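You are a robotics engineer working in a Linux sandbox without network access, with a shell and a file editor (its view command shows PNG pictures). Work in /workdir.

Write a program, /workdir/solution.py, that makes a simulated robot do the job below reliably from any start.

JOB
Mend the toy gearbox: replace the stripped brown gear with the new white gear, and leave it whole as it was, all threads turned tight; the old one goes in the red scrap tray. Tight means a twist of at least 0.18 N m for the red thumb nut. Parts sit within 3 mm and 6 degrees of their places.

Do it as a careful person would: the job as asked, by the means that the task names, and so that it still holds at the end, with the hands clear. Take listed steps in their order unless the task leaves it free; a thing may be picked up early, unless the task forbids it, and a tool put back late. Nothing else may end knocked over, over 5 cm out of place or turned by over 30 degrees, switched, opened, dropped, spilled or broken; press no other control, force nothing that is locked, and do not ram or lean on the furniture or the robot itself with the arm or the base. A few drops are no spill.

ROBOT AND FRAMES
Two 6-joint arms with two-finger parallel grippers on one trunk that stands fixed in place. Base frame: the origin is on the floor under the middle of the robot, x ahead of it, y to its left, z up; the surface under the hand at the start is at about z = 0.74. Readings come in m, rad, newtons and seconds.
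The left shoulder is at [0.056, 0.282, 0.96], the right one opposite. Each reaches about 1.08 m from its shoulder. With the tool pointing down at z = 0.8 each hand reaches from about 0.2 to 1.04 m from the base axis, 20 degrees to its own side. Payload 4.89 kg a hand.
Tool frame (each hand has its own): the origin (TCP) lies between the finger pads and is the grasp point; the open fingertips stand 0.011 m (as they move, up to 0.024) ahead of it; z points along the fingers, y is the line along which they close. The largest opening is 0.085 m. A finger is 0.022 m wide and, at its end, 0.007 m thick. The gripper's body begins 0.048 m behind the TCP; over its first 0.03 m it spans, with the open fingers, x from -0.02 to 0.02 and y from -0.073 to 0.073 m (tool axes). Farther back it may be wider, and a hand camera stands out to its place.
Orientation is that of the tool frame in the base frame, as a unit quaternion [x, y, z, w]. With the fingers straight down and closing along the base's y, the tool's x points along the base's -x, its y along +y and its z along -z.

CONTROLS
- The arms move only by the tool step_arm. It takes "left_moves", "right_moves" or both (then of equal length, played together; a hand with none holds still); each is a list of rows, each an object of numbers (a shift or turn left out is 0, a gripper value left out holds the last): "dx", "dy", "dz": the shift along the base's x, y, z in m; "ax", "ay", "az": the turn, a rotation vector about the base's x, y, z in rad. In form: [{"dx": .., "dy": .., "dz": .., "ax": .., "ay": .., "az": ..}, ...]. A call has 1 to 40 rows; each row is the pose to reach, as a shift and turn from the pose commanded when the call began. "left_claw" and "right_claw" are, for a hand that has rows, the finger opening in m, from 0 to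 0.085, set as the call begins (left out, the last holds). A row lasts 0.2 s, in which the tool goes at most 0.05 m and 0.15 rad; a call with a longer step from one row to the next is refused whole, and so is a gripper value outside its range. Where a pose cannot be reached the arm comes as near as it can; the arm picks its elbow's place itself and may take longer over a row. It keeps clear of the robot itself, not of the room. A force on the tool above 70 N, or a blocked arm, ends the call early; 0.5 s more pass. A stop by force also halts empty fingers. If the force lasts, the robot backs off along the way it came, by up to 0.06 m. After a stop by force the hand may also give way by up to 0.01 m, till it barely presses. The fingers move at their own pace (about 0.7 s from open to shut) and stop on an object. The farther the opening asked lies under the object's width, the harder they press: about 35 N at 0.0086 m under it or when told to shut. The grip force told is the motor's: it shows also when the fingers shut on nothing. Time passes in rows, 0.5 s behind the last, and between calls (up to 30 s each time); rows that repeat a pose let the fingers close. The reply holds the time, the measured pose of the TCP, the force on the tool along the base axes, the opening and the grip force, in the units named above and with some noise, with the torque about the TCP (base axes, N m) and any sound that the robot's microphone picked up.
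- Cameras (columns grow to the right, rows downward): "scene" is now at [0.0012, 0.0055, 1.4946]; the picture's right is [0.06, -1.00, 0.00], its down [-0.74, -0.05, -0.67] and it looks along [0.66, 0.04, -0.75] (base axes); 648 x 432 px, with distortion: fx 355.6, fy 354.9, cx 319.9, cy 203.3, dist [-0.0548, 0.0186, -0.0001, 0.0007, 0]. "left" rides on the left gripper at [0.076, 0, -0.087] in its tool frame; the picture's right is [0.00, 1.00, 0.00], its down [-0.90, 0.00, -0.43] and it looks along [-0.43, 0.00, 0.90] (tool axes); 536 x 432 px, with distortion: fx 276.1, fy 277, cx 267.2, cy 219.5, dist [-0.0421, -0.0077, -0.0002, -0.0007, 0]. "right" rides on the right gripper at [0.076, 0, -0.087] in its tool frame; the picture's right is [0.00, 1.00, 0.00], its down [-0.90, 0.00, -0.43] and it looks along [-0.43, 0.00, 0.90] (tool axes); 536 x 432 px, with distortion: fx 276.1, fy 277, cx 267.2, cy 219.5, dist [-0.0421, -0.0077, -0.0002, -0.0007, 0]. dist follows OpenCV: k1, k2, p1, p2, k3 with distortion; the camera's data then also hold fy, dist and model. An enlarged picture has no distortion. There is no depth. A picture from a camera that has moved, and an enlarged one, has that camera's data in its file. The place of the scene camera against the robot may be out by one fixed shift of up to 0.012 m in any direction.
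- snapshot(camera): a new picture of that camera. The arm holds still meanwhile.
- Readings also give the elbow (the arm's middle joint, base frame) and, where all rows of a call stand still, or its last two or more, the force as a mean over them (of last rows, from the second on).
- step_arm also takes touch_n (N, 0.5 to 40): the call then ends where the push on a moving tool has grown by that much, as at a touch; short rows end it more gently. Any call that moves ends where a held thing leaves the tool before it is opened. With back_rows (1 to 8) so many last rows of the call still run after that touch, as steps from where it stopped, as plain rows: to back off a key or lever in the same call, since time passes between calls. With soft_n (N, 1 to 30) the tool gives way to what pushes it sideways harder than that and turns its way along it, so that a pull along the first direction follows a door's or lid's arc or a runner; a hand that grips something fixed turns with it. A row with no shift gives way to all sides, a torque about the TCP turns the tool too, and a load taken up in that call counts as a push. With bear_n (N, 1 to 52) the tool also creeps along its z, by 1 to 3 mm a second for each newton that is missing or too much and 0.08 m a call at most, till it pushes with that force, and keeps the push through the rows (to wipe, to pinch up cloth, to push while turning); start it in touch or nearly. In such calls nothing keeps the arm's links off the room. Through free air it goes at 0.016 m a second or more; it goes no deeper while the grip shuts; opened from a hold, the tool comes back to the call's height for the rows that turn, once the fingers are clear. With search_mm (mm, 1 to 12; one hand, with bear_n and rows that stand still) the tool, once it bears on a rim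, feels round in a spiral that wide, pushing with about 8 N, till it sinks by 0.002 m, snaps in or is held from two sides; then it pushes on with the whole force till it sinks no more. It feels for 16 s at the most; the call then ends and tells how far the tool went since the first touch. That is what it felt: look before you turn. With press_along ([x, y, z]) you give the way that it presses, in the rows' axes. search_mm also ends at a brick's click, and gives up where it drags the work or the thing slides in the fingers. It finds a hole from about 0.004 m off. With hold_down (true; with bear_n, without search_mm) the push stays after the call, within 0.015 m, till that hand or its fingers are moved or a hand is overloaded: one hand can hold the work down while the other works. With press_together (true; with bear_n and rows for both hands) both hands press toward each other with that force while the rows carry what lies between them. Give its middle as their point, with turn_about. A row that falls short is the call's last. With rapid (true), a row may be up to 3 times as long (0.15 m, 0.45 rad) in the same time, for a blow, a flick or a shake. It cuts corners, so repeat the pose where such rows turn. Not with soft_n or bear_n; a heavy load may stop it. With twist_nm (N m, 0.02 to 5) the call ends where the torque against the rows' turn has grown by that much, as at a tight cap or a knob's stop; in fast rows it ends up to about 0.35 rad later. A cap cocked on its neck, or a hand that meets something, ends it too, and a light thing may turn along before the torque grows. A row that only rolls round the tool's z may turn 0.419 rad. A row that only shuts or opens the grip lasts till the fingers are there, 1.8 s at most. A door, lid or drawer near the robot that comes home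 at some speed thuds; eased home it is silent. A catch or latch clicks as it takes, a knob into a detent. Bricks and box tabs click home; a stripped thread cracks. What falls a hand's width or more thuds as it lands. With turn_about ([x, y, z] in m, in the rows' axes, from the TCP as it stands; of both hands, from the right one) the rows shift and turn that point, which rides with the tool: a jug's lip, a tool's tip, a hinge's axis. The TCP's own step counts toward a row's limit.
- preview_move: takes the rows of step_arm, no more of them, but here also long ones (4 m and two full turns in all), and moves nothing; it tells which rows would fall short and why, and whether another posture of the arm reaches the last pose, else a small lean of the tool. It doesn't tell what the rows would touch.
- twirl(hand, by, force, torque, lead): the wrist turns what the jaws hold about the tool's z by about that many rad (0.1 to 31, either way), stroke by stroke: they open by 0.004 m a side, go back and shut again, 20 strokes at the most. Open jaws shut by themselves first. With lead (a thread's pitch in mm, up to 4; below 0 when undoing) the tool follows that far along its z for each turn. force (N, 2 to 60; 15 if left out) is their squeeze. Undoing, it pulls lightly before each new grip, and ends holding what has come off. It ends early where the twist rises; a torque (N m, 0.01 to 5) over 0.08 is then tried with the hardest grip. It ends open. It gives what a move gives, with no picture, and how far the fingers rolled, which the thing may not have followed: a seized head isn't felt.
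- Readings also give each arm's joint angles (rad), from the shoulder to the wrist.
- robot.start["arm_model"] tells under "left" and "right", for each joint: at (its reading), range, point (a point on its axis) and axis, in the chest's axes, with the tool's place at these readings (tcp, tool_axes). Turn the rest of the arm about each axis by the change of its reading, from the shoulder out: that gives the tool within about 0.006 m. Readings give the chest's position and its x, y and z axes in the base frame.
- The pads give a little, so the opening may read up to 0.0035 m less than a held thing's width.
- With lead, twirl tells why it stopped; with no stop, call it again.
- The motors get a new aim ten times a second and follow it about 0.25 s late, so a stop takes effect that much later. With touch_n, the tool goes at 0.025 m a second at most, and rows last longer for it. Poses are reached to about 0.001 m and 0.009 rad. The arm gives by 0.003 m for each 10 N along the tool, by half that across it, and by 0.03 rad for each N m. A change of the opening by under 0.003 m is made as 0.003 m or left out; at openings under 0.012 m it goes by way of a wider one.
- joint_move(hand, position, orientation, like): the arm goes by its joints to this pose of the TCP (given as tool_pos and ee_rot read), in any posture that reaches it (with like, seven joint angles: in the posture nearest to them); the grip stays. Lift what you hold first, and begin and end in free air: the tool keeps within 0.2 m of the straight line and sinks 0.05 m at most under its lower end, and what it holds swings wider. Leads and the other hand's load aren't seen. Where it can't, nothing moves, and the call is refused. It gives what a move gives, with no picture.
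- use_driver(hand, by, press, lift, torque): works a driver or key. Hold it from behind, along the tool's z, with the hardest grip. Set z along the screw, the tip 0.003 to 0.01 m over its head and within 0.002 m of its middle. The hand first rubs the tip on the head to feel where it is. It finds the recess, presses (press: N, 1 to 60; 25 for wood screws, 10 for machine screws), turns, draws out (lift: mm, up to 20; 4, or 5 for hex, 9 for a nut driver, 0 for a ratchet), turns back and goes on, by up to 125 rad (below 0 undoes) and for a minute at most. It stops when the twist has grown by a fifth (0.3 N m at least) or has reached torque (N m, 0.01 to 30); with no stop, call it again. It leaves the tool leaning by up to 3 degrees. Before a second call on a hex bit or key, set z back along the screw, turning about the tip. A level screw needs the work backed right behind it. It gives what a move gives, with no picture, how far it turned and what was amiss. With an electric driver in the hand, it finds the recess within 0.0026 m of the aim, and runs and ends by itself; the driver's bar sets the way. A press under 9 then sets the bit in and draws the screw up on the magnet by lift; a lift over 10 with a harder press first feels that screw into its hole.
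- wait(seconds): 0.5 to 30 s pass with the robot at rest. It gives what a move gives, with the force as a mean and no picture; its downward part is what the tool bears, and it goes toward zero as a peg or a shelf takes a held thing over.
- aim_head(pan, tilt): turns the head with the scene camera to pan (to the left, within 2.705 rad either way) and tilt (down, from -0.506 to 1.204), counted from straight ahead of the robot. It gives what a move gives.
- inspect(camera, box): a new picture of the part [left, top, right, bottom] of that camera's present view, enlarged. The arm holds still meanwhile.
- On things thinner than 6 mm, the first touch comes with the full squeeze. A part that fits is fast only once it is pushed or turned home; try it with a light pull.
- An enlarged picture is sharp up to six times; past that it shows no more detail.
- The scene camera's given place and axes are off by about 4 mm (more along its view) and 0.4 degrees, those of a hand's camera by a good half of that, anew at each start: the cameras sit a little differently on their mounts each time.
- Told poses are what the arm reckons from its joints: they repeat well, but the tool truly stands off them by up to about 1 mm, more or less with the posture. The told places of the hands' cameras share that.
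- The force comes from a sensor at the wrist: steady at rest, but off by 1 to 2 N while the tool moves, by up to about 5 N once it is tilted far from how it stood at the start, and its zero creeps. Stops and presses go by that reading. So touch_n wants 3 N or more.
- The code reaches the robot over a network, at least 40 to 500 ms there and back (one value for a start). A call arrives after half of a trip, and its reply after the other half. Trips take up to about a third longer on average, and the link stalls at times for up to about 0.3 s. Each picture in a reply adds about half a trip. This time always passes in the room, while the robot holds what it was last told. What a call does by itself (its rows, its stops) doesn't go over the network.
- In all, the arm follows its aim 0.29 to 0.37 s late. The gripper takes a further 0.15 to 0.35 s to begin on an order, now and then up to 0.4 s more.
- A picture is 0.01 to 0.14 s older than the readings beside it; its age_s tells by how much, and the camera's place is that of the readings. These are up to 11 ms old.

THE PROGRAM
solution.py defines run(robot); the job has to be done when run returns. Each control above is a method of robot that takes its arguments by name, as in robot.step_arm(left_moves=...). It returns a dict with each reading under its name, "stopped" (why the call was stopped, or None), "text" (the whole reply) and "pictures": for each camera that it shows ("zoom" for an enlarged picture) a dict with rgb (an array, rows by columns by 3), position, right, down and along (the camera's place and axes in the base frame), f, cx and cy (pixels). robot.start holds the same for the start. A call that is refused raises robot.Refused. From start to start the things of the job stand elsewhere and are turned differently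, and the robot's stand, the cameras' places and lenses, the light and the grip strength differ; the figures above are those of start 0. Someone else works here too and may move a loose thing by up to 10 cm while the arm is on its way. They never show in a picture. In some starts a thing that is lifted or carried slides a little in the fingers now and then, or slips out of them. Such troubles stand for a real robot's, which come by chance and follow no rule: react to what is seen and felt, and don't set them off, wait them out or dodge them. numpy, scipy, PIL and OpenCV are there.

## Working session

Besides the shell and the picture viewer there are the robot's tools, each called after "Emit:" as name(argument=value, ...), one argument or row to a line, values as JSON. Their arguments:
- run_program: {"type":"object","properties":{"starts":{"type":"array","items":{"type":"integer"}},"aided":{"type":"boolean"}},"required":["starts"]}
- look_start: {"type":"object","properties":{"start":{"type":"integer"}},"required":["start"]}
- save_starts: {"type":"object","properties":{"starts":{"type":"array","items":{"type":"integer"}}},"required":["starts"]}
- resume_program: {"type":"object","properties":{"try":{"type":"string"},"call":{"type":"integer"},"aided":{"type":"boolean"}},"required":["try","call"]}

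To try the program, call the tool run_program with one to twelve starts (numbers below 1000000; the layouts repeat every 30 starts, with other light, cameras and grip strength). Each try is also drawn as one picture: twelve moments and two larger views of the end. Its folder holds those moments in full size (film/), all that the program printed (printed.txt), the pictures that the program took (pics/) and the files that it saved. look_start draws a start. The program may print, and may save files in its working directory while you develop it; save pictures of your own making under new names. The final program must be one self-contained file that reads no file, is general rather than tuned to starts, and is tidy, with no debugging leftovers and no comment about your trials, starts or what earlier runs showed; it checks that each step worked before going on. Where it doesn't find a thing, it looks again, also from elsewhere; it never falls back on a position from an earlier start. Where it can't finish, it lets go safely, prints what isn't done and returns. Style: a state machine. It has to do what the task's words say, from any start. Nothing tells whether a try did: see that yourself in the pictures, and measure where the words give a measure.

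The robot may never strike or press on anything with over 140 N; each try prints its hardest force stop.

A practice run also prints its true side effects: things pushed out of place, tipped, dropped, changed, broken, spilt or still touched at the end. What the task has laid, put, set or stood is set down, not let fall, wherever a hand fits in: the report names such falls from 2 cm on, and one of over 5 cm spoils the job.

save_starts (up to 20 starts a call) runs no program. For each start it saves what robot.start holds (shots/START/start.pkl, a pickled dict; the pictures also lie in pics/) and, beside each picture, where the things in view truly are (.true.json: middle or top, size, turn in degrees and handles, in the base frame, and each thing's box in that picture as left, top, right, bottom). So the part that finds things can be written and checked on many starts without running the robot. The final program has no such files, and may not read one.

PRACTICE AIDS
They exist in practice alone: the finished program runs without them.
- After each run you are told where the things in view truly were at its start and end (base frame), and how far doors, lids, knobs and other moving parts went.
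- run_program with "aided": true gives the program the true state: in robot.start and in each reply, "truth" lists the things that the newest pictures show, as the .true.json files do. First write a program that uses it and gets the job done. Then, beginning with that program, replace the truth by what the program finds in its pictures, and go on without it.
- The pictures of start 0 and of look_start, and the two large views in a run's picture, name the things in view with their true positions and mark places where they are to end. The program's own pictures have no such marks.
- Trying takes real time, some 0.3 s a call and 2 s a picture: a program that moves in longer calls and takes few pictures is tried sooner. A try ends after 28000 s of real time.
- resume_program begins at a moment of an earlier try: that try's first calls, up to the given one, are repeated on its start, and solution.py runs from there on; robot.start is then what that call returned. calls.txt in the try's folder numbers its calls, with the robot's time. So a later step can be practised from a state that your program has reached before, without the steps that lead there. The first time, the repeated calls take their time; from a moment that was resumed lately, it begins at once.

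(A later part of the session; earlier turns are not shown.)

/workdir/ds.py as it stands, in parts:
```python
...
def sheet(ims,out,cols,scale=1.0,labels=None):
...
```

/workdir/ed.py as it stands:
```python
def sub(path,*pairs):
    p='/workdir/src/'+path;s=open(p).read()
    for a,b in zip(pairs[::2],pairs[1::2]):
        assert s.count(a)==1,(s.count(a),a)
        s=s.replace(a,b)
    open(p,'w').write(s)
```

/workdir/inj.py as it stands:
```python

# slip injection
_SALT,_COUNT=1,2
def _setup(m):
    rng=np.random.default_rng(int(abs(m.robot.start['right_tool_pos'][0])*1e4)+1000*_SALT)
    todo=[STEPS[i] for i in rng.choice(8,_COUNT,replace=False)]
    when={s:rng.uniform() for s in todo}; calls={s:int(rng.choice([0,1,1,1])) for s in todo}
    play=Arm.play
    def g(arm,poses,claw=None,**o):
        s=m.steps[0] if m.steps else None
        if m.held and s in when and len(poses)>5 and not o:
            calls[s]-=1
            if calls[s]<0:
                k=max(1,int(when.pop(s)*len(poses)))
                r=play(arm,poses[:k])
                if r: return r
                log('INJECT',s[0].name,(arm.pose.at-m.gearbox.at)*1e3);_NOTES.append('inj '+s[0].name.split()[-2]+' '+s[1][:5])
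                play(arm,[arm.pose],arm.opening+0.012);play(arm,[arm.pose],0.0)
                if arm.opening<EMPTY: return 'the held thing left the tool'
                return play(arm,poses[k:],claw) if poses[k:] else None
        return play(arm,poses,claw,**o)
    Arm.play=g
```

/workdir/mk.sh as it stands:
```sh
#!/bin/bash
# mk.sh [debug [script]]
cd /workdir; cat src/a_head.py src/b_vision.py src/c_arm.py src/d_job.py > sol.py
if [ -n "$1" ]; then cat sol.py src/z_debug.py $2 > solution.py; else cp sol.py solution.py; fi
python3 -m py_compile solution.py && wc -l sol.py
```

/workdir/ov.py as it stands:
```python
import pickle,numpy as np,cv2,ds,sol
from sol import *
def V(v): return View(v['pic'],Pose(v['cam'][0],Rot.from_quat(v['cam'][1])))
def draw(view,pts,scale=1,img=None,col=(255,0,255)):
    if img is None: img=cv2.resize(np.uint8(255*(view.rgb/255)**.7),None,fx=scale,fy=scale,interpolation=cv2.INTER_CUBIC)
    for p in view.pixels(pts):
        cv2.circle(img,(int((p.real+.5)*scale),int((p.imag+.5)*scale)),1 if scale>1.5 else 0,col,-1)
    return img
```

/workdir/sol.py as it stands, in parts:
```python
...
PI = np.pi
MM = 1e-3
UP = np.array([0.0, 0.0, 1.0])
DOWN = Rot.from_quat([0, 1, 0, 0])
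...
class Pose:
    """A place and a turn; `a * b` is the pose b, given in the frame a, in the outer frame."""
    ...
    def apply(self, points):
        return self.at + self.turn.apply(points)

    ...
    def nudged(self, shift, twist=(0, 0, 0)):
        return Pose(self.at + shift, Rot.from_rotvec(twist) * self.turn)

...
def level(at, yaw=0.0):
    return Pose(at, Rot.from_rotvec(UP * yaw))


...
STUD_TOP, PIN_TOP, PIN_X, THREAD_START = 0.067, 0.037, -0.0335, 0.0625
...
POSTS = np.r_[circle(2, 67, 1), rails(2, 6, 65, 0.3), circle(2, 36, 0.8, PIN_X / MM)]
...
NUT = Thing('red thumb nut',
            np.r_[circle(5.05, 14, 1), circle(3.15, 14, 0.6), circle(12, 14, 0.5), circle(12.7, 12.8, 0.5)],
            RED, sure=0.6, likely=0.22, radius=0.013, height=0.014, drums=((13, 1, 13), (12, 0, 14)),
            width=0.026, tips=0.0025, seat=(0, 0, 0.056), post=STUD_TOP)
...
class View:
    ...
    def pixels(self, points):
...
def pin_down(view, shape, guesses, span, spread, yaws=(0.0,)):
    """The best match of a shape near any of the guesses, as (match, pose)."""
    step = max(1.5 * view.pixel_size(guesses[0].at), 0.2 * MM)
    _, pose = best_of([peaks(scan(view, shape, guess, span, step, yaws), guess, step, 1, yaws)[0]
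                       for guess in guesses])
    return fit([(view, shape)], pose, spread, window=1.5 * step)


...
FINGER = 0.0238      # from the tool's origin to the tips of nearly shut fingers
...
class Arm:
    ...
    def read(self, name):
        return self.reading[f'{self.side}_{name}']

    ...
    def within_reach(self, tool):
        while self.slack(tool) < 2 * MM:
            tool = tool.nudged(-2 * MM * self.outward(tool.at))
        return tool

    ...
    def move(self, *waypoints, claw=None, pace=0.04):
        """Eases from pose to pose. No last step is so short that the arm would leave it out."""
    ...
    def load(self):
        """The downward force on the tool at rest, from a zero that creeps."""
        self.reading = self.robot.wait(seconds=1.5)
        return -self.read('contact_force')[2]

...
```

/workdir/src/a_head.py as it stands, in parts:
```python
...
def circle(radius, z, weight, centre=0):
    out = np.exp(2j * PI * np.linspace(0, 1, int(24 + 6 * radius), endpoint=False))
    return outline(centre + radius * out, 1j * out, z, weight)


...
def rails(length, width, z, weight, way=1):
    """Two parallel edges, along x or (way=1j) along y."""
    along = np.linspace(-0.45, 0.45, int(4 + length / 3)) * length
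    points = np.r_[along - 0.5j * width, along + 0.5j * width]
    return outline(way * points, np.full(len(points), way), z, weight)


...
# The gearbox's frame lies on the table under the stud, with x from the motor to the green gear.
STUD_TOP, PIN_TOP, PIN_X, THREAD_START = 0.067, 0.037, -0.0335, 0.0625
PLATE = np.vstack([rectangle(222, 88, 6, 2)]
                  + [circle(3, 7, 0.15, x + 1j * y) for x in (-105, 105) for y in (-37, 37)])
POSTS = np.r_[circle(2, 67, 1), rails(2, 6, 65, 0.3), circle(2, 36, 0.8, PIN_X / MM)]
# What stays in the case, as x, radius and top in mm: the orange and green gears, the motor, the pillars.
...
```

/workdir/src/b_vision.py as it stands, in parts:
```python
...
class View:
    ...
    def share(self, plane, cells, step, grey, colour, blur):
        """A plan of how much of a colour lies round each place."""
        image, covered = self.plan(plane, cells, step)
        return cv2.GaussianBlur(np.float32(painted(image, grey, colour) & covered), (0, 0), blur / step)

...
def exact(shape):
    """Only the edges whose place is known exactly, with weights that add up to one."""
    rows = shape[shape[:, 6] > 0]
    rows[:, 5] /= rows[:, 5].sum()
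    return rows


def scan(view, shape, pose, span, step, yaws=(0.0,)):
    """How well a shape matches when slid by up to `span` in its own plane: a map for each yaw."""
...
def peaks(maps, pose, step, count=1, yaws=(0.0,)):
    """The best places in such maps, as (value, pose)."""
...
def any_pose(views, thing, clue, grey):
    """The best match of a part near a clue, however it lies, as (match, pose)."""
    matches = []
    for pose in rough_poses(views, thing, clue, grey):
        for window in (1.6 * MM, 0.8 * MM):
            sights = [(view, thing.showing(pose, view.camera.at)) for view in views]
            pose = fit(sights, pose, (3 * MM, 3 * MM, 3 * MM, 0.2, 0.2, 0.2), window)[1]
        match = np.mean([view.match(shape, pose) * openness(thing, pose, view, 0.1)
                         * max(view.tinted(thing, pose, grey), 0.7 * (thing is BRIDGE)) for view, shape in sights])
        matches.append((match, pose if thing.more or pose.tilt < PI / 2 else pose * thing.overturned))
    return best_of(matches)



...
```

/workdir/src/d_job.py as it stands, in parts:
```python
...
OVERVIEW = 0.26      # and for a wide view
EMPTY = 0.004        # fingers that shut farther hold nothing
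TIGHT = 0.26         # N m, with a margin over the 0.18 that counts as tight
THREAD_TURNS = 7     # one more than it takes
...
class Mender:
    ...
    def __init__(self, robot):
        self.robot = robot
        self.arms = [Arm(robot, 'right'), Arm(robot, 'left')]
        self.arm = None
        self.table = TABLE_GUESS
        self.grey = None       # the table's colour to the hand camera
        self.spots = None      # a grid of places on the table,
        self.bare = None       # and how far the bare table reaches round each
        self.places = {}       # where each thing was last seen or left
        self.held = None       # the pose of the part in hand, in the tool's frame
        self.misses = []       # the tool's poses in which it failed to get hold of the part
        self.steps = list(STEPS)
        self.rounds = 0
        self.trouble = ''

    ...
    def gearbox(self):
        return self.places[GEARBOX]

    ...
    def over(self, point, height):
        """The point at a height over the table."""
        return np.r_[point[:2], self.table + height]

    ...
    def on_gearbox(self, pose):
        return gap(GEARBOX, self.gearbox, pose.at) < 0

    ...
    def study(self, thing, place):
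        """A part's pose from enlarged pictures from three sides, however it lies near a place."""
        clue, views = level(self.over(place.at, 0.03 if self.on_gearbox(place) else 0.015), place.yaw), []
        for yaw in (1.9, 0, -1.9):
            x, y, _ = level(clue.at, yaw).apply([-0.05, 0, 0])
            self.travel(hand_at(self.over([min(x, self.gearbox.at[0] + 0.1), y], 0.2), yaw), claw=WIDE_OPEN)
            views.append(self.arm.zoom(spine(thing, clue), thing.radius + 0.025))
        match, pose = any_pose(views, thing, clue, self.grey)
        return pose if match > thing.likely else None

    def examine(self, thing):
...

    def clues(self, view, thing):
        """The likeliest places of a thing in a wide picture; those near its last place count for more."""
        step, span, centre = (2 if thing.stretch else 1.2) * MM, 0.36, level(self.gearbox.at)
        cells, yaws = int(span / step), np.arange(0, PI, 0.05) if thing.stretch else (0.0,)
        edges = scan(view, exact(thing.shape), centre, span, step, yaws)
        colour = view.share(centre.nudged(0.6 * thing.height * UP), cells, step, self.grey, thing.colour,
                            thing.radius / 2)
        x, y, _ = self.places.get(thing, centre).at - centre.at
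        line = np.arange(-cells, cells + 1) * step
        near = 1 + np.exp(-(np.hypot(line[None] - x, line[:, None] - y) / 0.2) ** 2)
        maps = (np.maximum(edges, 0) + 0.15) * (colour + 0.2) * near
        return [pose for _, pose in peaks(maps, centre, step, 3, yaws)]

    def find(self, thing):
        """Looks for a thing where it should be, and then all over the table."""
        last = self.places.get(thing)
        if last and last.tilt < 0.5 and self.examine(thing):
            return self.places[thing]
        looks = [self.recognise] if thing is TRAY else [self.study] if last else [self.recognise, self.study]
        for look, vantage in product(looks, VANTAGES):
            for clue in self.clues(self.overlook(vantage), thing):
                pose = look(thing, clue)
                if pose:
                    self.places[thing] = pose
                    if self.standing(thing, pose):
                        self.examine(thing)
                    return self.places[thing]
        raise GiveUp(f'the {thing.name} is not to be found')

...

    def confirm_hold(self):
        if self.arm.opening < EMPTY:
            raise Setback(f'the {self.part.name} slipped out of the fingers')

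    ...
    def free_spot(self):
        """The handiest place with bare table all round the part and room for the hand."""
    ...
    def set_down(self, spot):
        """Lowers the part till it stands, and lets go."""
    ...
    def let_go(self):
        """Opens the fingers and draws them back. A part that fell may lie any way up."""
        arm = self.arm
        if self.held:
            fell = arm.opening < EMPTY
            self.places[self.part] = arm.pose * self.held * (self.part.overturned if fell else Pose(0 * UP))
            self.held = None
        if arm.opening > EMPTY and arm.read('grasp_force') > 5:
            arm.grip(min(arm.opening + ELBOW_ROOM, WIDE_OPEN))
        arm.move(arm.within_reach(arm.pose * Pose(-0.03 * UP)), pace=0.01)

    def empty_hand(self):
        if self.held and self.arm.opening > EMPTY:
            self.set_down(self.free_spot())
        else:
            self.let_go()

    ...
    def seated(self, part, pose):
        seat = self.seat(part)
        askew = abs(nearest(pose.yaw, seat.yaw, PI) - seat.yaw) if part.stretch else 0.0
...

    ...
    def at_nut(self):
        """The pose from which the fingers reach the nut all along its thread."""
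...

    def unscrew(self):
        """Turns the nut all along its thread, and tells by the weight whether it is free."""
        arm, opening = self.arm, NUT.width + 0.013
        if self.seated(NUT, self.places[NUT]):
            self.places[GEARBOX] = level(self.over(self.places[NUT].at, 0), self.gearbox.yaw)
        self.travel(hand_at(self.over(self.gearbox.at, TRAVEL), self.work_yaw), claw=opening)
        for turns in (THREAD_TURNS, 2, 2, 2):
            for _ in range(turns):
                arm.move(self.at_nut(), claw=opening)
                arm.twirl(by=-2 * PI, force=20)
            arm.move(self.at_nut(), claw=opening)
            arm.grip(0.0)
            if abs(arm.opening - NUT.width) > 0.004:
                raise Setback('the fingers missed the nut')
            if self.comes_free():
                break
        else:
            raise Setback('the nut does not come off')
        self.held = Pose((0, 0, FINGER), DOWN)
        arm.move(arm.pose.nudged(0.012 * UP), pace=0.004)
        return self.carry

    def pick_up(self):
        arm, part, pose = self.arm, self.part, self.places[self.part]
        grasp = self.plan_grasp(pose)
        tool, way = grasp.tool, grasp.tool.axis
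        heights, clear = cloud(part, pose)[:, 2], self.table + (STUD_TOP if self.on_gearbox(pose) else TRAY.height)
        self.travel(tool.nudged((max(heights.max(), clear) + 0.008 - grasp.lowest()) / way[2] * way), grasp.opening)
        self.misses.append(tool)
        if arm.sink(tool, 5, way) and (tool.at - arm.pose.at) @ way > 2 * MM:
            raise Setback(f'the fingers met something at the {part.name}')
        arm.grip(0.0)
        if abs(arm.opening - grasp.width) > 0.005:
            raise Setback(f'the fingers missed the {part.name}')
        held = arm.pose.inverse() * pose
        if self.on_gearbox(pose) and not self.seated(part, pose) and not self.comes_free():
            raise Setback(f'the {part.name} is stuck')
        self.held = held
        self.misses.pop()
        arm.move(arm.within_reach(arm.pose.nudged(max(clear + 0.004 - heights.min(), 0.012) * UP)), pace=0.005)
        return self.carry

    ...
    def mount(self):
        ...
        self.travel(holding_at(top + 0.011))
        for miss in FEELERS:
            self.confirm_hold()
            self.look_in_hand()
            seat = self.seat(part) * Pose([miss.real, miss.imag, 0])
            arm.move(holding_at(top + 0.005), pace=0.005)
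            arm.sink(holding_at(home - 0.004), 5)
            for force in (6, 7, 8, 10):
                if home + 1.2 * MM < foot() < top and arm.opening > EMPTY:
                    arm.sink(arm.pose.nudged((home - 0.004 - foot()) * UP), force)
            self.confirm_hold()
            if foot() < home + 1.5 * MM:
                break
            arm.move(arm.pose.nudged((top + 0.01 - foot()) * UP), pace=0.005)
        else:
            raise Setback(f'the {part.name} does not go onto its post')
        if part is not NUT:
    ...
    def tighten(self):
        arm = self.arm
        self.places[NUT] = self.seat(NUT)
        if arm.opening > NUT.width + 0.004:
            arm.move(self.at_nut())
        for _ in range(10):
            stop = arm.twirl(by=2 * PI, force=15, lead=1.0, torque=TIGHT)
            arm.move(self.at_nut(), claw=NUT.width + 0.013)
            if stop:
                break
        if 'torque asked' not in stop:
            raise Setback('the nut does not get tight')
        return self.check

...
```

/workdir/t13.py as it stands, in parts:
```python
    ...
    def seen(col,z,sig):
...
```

View /workdir/sheet.png

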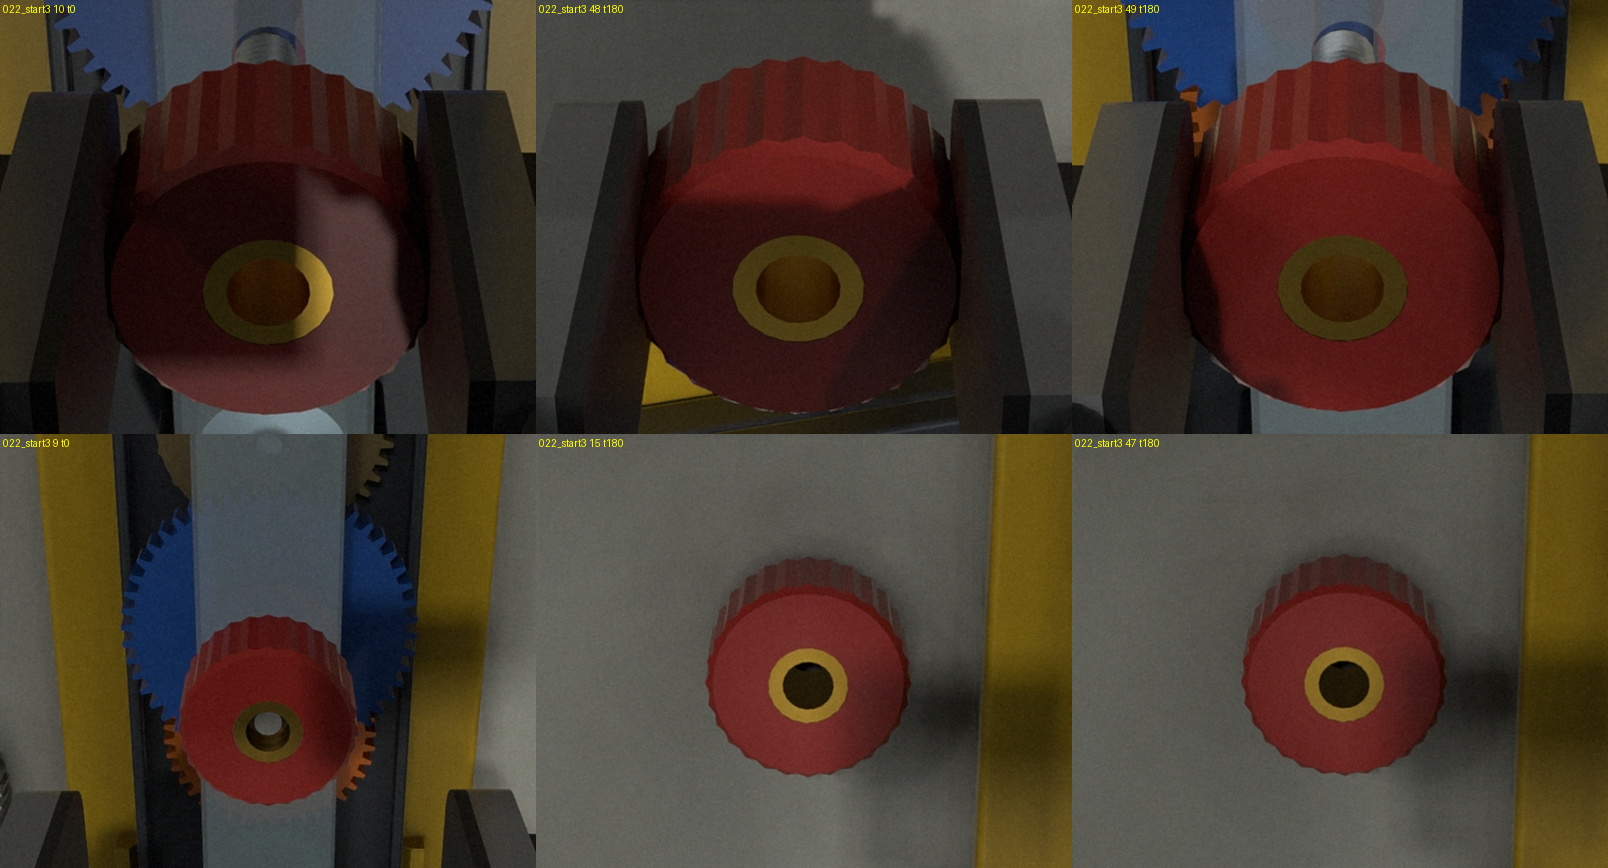

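```bash
cd /workdir && python3 - <<'E'
from ed import sub
s=open('src/d_job.py').read()
clues_old=s[s.index("    def clues(self"):s.index("    def find(self")]
clues_new='''    def clues(self, view, thing):
        """The likeliest places of a thing in a wide picture: on the table, or high up on the gearbox."""
        step, yaws = (2 * MM, np.arange(0, PI, 0.05)) if thing.stretch else (1.2 * MM, (0.0,))
        x, y, _ = self.places.get(thing, self.gearbox).at - self.gearbox.at
        found = []
        for height, span, count in ((0, 0.36, 3), (0.042, 0.11, 1)):
            centre, cells = level(self.over(self.gearbox.at, height)), int(span / step)
            edges = scan(view, exact(thing.shape), centre, span, step, yaws)
            colour = view.share(centre.nudged(0.6 * thing.height * UP), cells, step, self.grey, thing.colour,
                                thing.radius / 2)
            line = np.arange(-cells, cells + 1) * step
            near_last_place = 1 + np.exp(-(np.hypot(line[None] - x, line[:, None] - y) / 0.2) ** 2)
            found += peaks((np.maximum(edges, 0) + 0.15) * (colour + 0.2) * near_last_place, centre, step, count, yaws)
        return [pose for _, pose in sorted(found, key=lambda clue: -clue[0])]

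'''
sub('d_job.py',clues_old,clues_new,
"EMPTY = 0.004        # fingers that shut farther hold nothing\n","",
"        self.held = None       # the pose of the part in hand, in the tool's frame\n","        self.held = None       # the pose of the part in hand, in the tool's frame,\n        self.girth = 0.0       # and its width between the fingers\n",
'''        clue, views = level(self.over(place.at, 0.03 if self.on_gearbox(place) else 0.015), place.yaw), []
''','''        height = max(place.at[2] - self.table + 0.015, 0.03 * self.on_gearbox(place))
        clue, views = level(self.over(place.at, height), place.yaw), []
''',
'''        return pose if match > thing.likely else None
''','''        if not thing.more and pose.axis @ (self.places[NUT].axis if thing is NUT else UP) < 0:
            pose = pose * thing.overturned    # both its sides look alike
        return pose if match > thing.likely else None
''',
'''    def confirm_hold(self):
        if self.arm.opening < EMPTY:
''','''    def holding(self):
        """Whether the part is still in hand; after it has fallen the fingers may shut on something thinner."""
        return bool(self.held) and self.arm.opening > self.girth - 0.004

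    def confirm_hold(self):
        if not self.holding():
''',
'''        """Opens the fingers and draws them back. A part that fell may lie any way up."""
        arm = self.arm
        if self.held:
            fell = arm.opening < EMPTY
            self.places[self.part] = arm.pose * self.held * (self.part.overturned if fell else Pose(0 * UP))
            self.held = None
        if arm.opening > EMPTY and arm.read('grasp_force') > 5:
''','''        """Opens the fingers and draws them back. A gear that fell is not trusted to be upright."""
        arm, part = self.arm, self.part
        if self.held:
            pose = arm.pose * self.held
            self.places[part] = pose * part.overturned if part.more and not self.holding() else pose
            self.held = None
        if arm.opening > 2 * MM and arm.read('grasp_force') > 5:
''',
'''        if self.held and self.arm.opening > EMPTY:
            self.set_down(self.free_spot())
''','''        if self.holding():
            self.arm.move(self.arm.within_reach(self.arm.pose.nudged(0.015 * UP)), pace=0.005)
            self.set_down(self.free_spot())
''',
"        self.held = Pose((0, 0, FINGER), DOWN)\n","        self.held, self.girth = Pose((0, 0, FINGER), DOWN), arm.opening\n",
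"        self.held = held\n","        self.held, self.girth = held, arm.opening\n",
"< top and arm.opening > EMPTY:","< top and self.holding():",
'''        self.held = None
        return self.tighten
''','''        self.places[NUT], self.held = arm.pose * self.held, None
        return self.tighten
''',
'''        arm = self.arm
        self.places[NUT] = self.seat(NUT)
        if arm.opening > NUT.width + 0.004:
            arm.move(self.at_nut())
        for _ in range(10):
''','''        """A nut that lies at its seat and only spins there is the wrong way up for the thread."""
        arm, seat, was_seated = self.arm, self.seat(NUT), self.seated(NUT, self.places[NUT])
        if arm.opening > NUT.width + 0.004:
            arm.move(self.at_nut())
        for _ in range(4 if was_seated else THREAD_TURNS + 2):
''',
'''        if 'torque asked' not in stop:
''','''        self.places[NUT] = seat * NUT.overturned if was_seated and not stop else seat
        if 'torque asked' not in stop:
''')
sub('b_vision.py',"matches.append((match, pose if thing.more or pose.tilt < PI / 2 else pose * thing.overturned))","matches.append((match, pose))")
E
sed -i "s/if arm.opening<EMPTY: return/if not m.holding(): return/" inj.py; ./mk.sh debug inj.py
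for r in 5 8 9 10; do echo == $r; ./lv.sh 022_start$r 200 | grep -E 'STUDY|recover|NORECOG|INJECT|POSTS|PLAN' | grep -v 'lean \[0. 0.\] yaw -90 .*intr 0.0'| sed 's/  */ /g' | cut -c1-150; done; for r in runs/022_*; do echo -n "$r "; awk '/STATE/{if(st=="mount")printf "%s:%d ",p,n; st=$3;p=$5;n=0} /HAND/{n++} END{print ""}' $r/log.txt; done
```

```text
1304 sol.py
== 5
 355.7 INJECT stripped brown gear [ 0.11 33.44 55.3 ]
 386.9 POSTS err [1.09 0.95 1.4 ] tilt 0.0/0 yaw -90.2/-90.0 at [0.871, -0.03, 0.776] m= 0.89
 425.0 POSTS err [1.03 1.34 1.4 ] tilt 0.0/0 yaw -90.2/-90.0 at [0.871, -0.03, 0.776] m= 0.76
 427.6 PLAN blue gear at [-121.02 -147.84 -0. ] lean [0. 0.] yaw -89 w 18/34 held [-0. 0. 46.21] [-0. 0. -1.] intr 0.0 low 22.5
 455.5 POSTS err [1. 1.05 1.4 ] tilt 0.0/0 yaw -90.1/-90.0 at [0.871, -0.03, 0.776] m= 0.81
 484.0 POSTS err [0.21 0.87 1.4 ] tilt 0.0/0 yaw -89.7/-90.0 at [0.872, -0.03, 0.776] m= 0.64
== 8
 398.0 POSTS err [-0.38 0.4 1.2 ] tilt 0.0/0 yaw -90.2/-90.0 at [0.772, -0.08, 0.776] m= 0.92
 416.8 STATE recover new white gear the fingers missed the new white gear
 422.3 POSTS err [-0.54 0.31 1.2 ] tilt 0.0/0 yaw -90.2/-90.0 at [0.772, -0.08, 0.776] m= 0.95
 425.9 NORECOG new white gear truth ([0.592, -0.303, 0.751], 0, -128.0) m= 0.03
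 449.1 STUDY new white gear clue [-180. -224.4] err [-1.08 -0.02 3.28] tilt 0.1/0 yaw 88.9/-128.0 at [0.592, -0.303, 0.751] m= 0.23
 454.4 PLAN new white gear at [-180.48 -223.29 0. ] lean [0. 0.] yaw -91 w 16/32 held [ 0. 0. 33.26] [ 0. 0. -1.] intr 0.0 low 9.5
 466.6 INJECT new white gear [-180.76 -224.01 66.9 ]
 470.1 STATE recover new white gear the held thing left the tool
 475.6 POSTS err [-0.2 0.4 1.2] tilt 0.0/0 yaw -90.2/-90.0 at [0.772, -0.08, 0.776] m= 0.94
 498.9 STUDY new white gear clue [-182.4 -223.2] err [-0.62 0.21 3.46] tilt 0.3/0 yaw 121.3/-123.0 at [0.589, -0.303, 0.751] m= 0.24
 504.8 PLAN new white gear at [-183.18 -223.6 0. ] lean [0. 0.] yaw -89 w 16/32 held [ 0. -0. 33.26] [-0. -0. -1.] intr 0.0 low 9.5
 537.2 POSTS err [-0.12 0.24 1.2 ] tilt 0.0/0 yaw -90.4/-90.0 at [0.772, -0.08, 0.776] m= 0.83
 552.5 STATE recover blue gear stopped in row 5 (right hand): the held thing left the tool; the commanded pose is now the measured one
 556.8 POSTS err [-0.08 0.13 1.2 ] tilt 0.0/0 yaw -90.4/-90.0 at [0.772, -0.08, 0.776] m= 0.84
 580.0 STUDY blue gear clue [-106.8 -100.8] err [-0.23 0.03 3.21] tilt 0.1/0 yaw 161.6/-89.0 at [0.665, -0.179, 0.756] m= 0.39
 585.9 PLAN blue gear at [-107.13 -99.52 0. ] lean [0. 0.] yaw -93 w 18/34 held [ 0. 0. 46.21] [-0. -0. -1.] intr 0.0 low 22.5
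 616.9 POSTS err [-0.41 -0.01 1.2 ] tilt 0.0/0 yaw -90.3/-90.0 at [0.772, -0.08, 0.776] m= 0.89
 634.3 INJECT clear bridge [ 4.61 -1.19 122.2 ]
 638.0 STATE recover clear bridge the held thing left the tool
 641.9 POSTS err [-0.66 0.24 1.2 ] tilt 0.0/0 yaw -90.6/-90.0 at [0.772, -0.08, 0.776] m= 0.88
 665.3 STUDY clear bridge clue [82. -6.] err [-0.85 0.2 3.15] tilt 0.2/0 yaw 85.4/-95.0 at [0.856, -0.085, 0.745] m= 0.67
 670.1 PLAN clear bridge at [83.89 -5.17 0. ] lean [0. 0.] yaw -95 w 22/38 held [ 0. 0. 25.56] [ 0. 0. -1.] intr 0.0 low 2.0
 698.5 POSTS err [-0.36 0.22 1.2 ] tilt 0.0/0 yaw -89.7/-90.0 at [0.772, -0.08, 0.776] m= 0.70
== 9
 342.2 INJECT stripped brown gear [-14.65 21.37 122.2 ]
 344.7 STATE recover stripped brown gear the held thing left the tool
 367.4 STUDY stripped brown gear clue [ 2.4 18. ] err [ 0.87 -0.32 -0.45] tilt 44.4/44 yaw -103.1/-92.0 at [0.714, -0.116, 0.775] m= 0.21
 367.4 PLAN stripped brown gear at [-7.31 21.32 27.19] lean [26. -4.] yaw -86 w 44/60 held [ 1.1 0. 17.66] [-0.31 0. -0.95] intr 0.0 low 15.0
 405.1 STATE recover stripped brown gear the stripped brown gear is not in the scrap tray yet
 434.4 POSTS err [ 0.18 0.21 -0.5 ] tilt 0.0/0 yaw -90.0/-90.0 at [0.723, -0.13, 0.776] m= 0.71
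 466.4 POSTS err [-0.21 -0.58 -0.5 ] tilt 0.0/0 yaw -90.6/-90.0 at [0.723, -0.13, 0.776] m= 0.52
 499.1 POSTS err [ 0.79 -0.83 -0.5 ] tilt 0.0/0 yaw -90.6/-90.0 at [0.722, -0.129, 0.776] m= 0.51
 509.9 INJECT clear bridge [-144.79 131.63 46.6 ]
 512.6 STATE recover clear bridge the held thing left the tool
 517.5 POSTS err [ 0.63 -0.83 -0.5 ] tilt 0.0/0 yaw -90.8/-90.0 at [0.722, -0.129, 0.776] m= 0.49
 537.1 STUDY clear bridge clue [-142. 130.] err [ 0.45 -0.53 -0.76] tilt 0.7/0 yaw 89.9/-90.0 at [0.58, 0.002, 0.745] m= 0.69
 564.5 POSTS err [ 0.72 0.35 -0.5 ] tilt 0.0/0 yaw -91.6/-90.0 at [0.722, -0.13, 0.776] m= 0.58
== 10
 293.7 INJECT clear bridge [ 0.17 -0.05 92.7 ]
 296.9 STATE recover clear bridge the held thing left the tool
 320.1 NOSTUDY clear bridge clue [22. 66.] truth ([0.772, -0.13, 0.791], 0, -90.0) m= 0.32
 344.1 STUDY clear bridge clue [22. 34.] err [-0.33 9.46 0.63] tilt 0.5/0 yaw 89.9/-90.0 at [0.772, -0.13, 0.791] m= 0.45
 392.9 INJECT blue gear [ -77.63 -169.45 87.4 ]
 396.1 STATE recover blue gear the held thing left the tool
 419.2 STUDY blue gear clue [ -78. -169.2] err [-0.62 0.38 1.38] tilt 0.1/0 yaw -146.1/-91.0 at [0.695, -0.299, 0.756] m= 0.41
 470.4 POSTS err [ 0.25 -0.5 -0.1 ] tilt 0.0/0 yaw -90.1/-90.0 at [0.771, -0.13, 0.776] m= 0.82
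 509.2 POSTS err [-0.54 -1.34 -0.1 ] tilt 0.0/0 yaw -90.0/-90.0 at [0.772, -0.13, 0.776] m= 0.53
 512.0 PLAN blue gear at [ -76.74 -167.82 -0. ] lean [0. 0.] yaw -86 w 18/34 held [ 0. -0. 46.21] [ 0. 0. -1.] intr 0.0 low 22.5
 552.7 POSTS err [ 0.67 -1.26 -0.1 ] tilt 0.0/0 yaw -89.8/-90.0 at [0.771, -0.13, 0.776] m= 0.50
 598.1 POSTS err [-0.34 -0.77 -0.1 ] tilt 0.0/0 yaw -90.2/-90.0 at [0.773, -0.13, 0.776] m= 0.49
runs/022_start10 white:1 gear:2 bridge:2 thumb:2 
runs/022_start3 white:1 gear:1 bridge:1 thumb:1 
runs/022_start5 white:1 gear:1 bridge:1 thumb:1 
runs/022_start7 
runs/022_start8 white:0 white:1 gear:0 gear:1 bridge:0 bridge:1 thumb:1 
runs/022_start9 white:1 gear:2 bridge:1 thumb:1 
```

```bash
cd /workdir && cat > t24.py <<'E'
from ov import *
import glob,sys
ims=[];lab=[]
for r in sys.argv[1:]:
    d=pickle.load(open(f'runs/{r}/views.pkl','rb'));seen=set()
    for v in d['views']:
        if 'sight_posts' in v['by'] and v['part'] not in seen:
            seen.add(v['part']);view=V(v)
            g=level(np.r_[v['truth']['gearbox case']['centre'][:2],d['table']],-PI/2)
            m,p=pin_down(view,POSTS,[g],2.5*MM,(MM,MM,0,0,0,.004))
            im=draw(view,p.apply(POSTS[::3,:3]),2);row=[]
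            for q in view.pixels(p.apply([[0,0,STUD_TOP],[PIN_X,0,PIN_TOP]])):
                row.append(cv2.getRectSubPix(im,(190,190),(q.real*2,q.imag*2)))
            ims.append(np.hstack(row));lab.append('%s %.2f'%(r[4:],m))
ds.sheet(ims,'sheet.png',4,1,lab)
E
python3 t24.py 022_start9 022_start10 022_start8 022_start3
```

```text
(no output)
```

View /workdir/sheet.png

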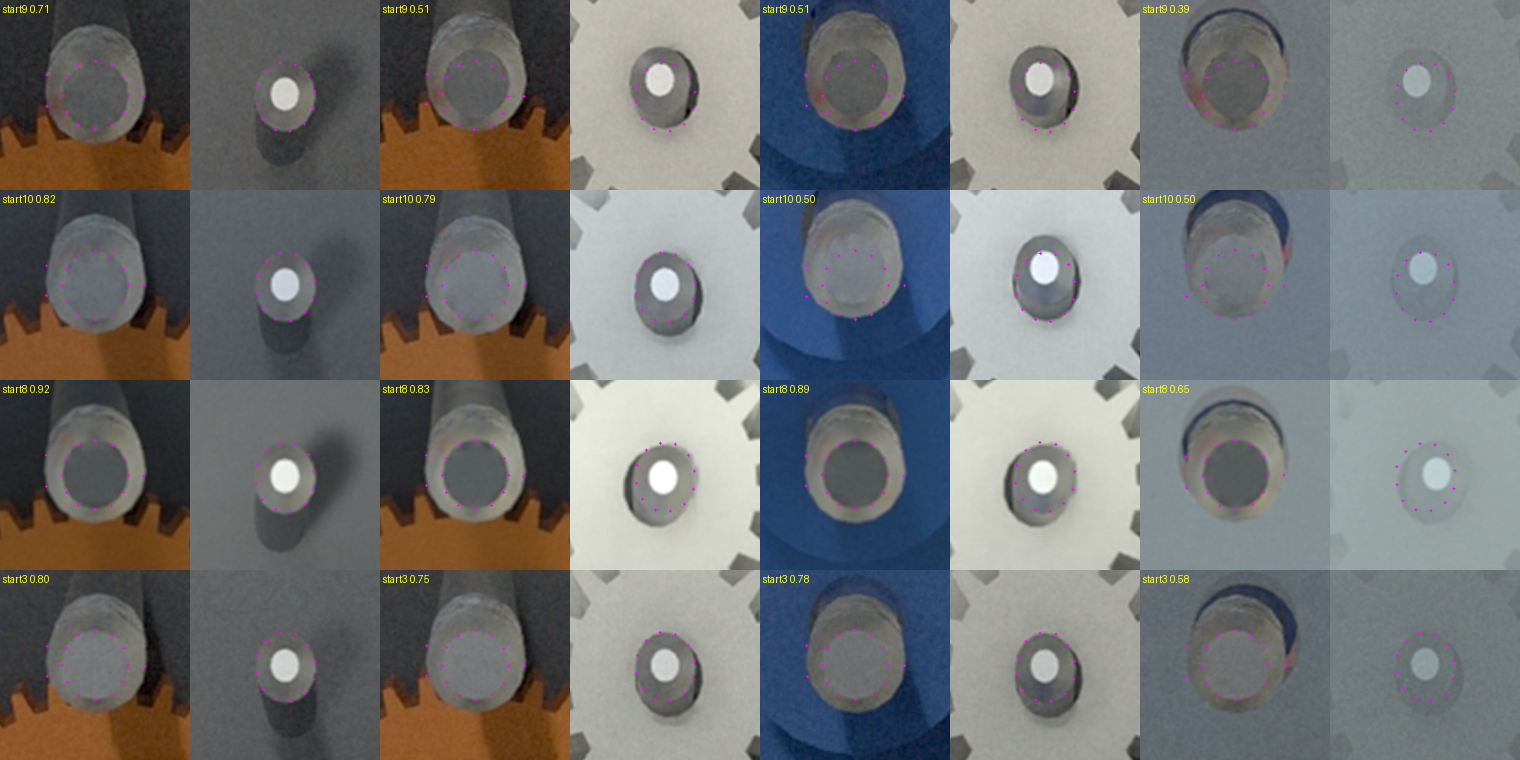

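```bash
cd /workdir && python3 - <<'E'
from ed import sub
sub('a_head.py',"POSTS = np.r_[circle(2, 67, 1), rails(2, 6, 65, 0.3), circle(2, 36, 0.8, PIN_X / MM)]","POSTS = np.r_[circle(2, 67, 0.8), circle(3, 66, 1), circle(2, 36, 0.3, PIN_X / MM), circle(0.9, 38, 0.8, PIN_X / MM)]",
"0.067, 0.037, -0.0335","0.067, 0.038, -0.0335")
E
./mk.sh debug inj.py; python3 t24.py 022_start9 022_start10 022_start8 022_start3
```

```text
1304 sol.py
```

View /workdir/sheet.png

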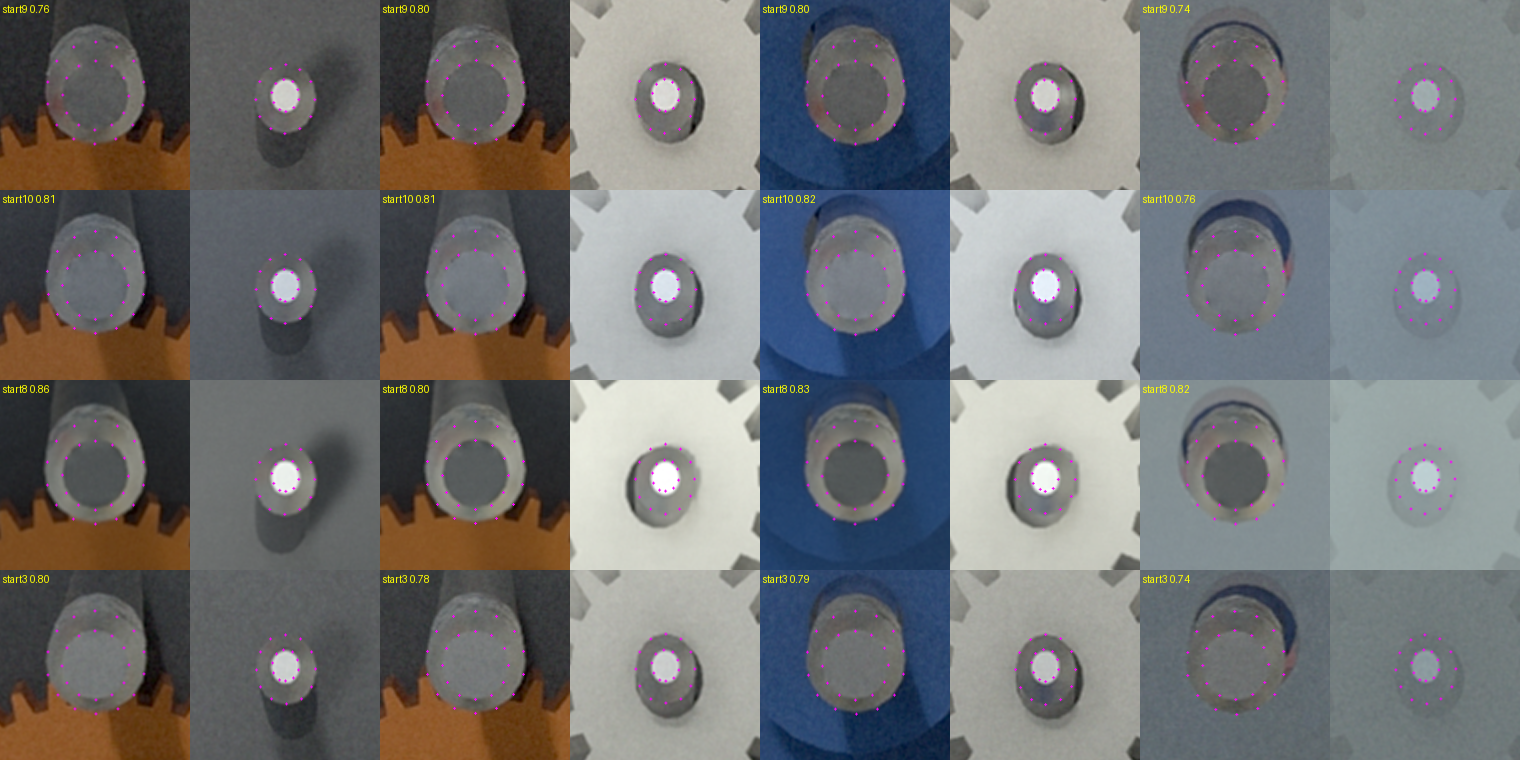

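```bash
cd /workdir && ls && cat mk.sh inj.py && wc -l src/*.py
```

```text
__pycache__
aided.py
base.py
cal.pkl
cl.py
ds.py
ed.py
gp.pkl
gp.py
inj.py
lv.sh
mk.sh
mont.py
moved.py
my
od.py
ov.py
pics
runs
sheet.png
shots
sol.py
solution.py
src
src_v1
start0
t1.py
t10.py
t11.py
t12.py
t13.py
t1b.py
t2.py
t20.py
t21.py
t22.py
t23.py
t24.py
t25.py
t3.py
t4.py
t5.py
t6.py
t7.py
t8.py
t9.py
tab.py
vs.py
x1.py
x2.py
x3.py
x4.py
x5.py
x6.py
x7.py
x8.py
x9.py
xlib.py
#!/bin/bash
# mk.sh [debug [script]]
cd /workdir; cat src/a_head.py src/b_vision.py src/c_arm.py src/d_job.py > sol.py
if [ -n "$1" ]; then cat sol.py src/z_debug.py $2 > solution.py; else cp sol.py solution.py; fi
python3 -m py_compile solution.py && wc -l sol.py

# slip injection
_SALT,_COUNT=1,2
def _setup(m):
    rng=np.random.default_rng(int(abs(m.robot.start['right_tool_pos'][0])*1e4)+1000*_SALT)
    todo=[STEPS[i] for i in rng.choice(8,_COUNT,replace=False)]
    when={s:rng.uniform() for s in todo}; calls={s:int(rng.choice([0,1,1,1])) for s in todo}
    play=Arm.play
    def g(arm,poses,claw=None,**o):
        s=m.steps[0] if m.steps else None
        if m.held and s in when and len(poses)>5 and not o:
            calls[s]-=1
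            if calls[s]<0:
                k=max(1,int(when.pop(s)*len(poses)))
                r=play(arm,poses[:k])
                if r: return r
                log('INJECT',s[0].name,(arm.pose.at-m.gearbox.at)*1e3);_NOTES.append('inj '+s[0].name.split()[-2]+' '+s[1][:5])
                play(arm,[arm.pose],arm.opening+0.012);play(arm,[arm.pose],0.0)
                if not m.holding(): return 'the held thing left the tool'
                return play(arm,poses[k:],claw) if poses[k:] else None
        return play(arm,poses,claw,**o)
    Arm.play=g
  235 src/a_head.py
  273 src/b_vision.py
  201 src/c_arm.py
  595 src/d_job.py
   26 src/v0.py
  221 src/v1.py
   90 src/z_debug.py
 1641 total
```

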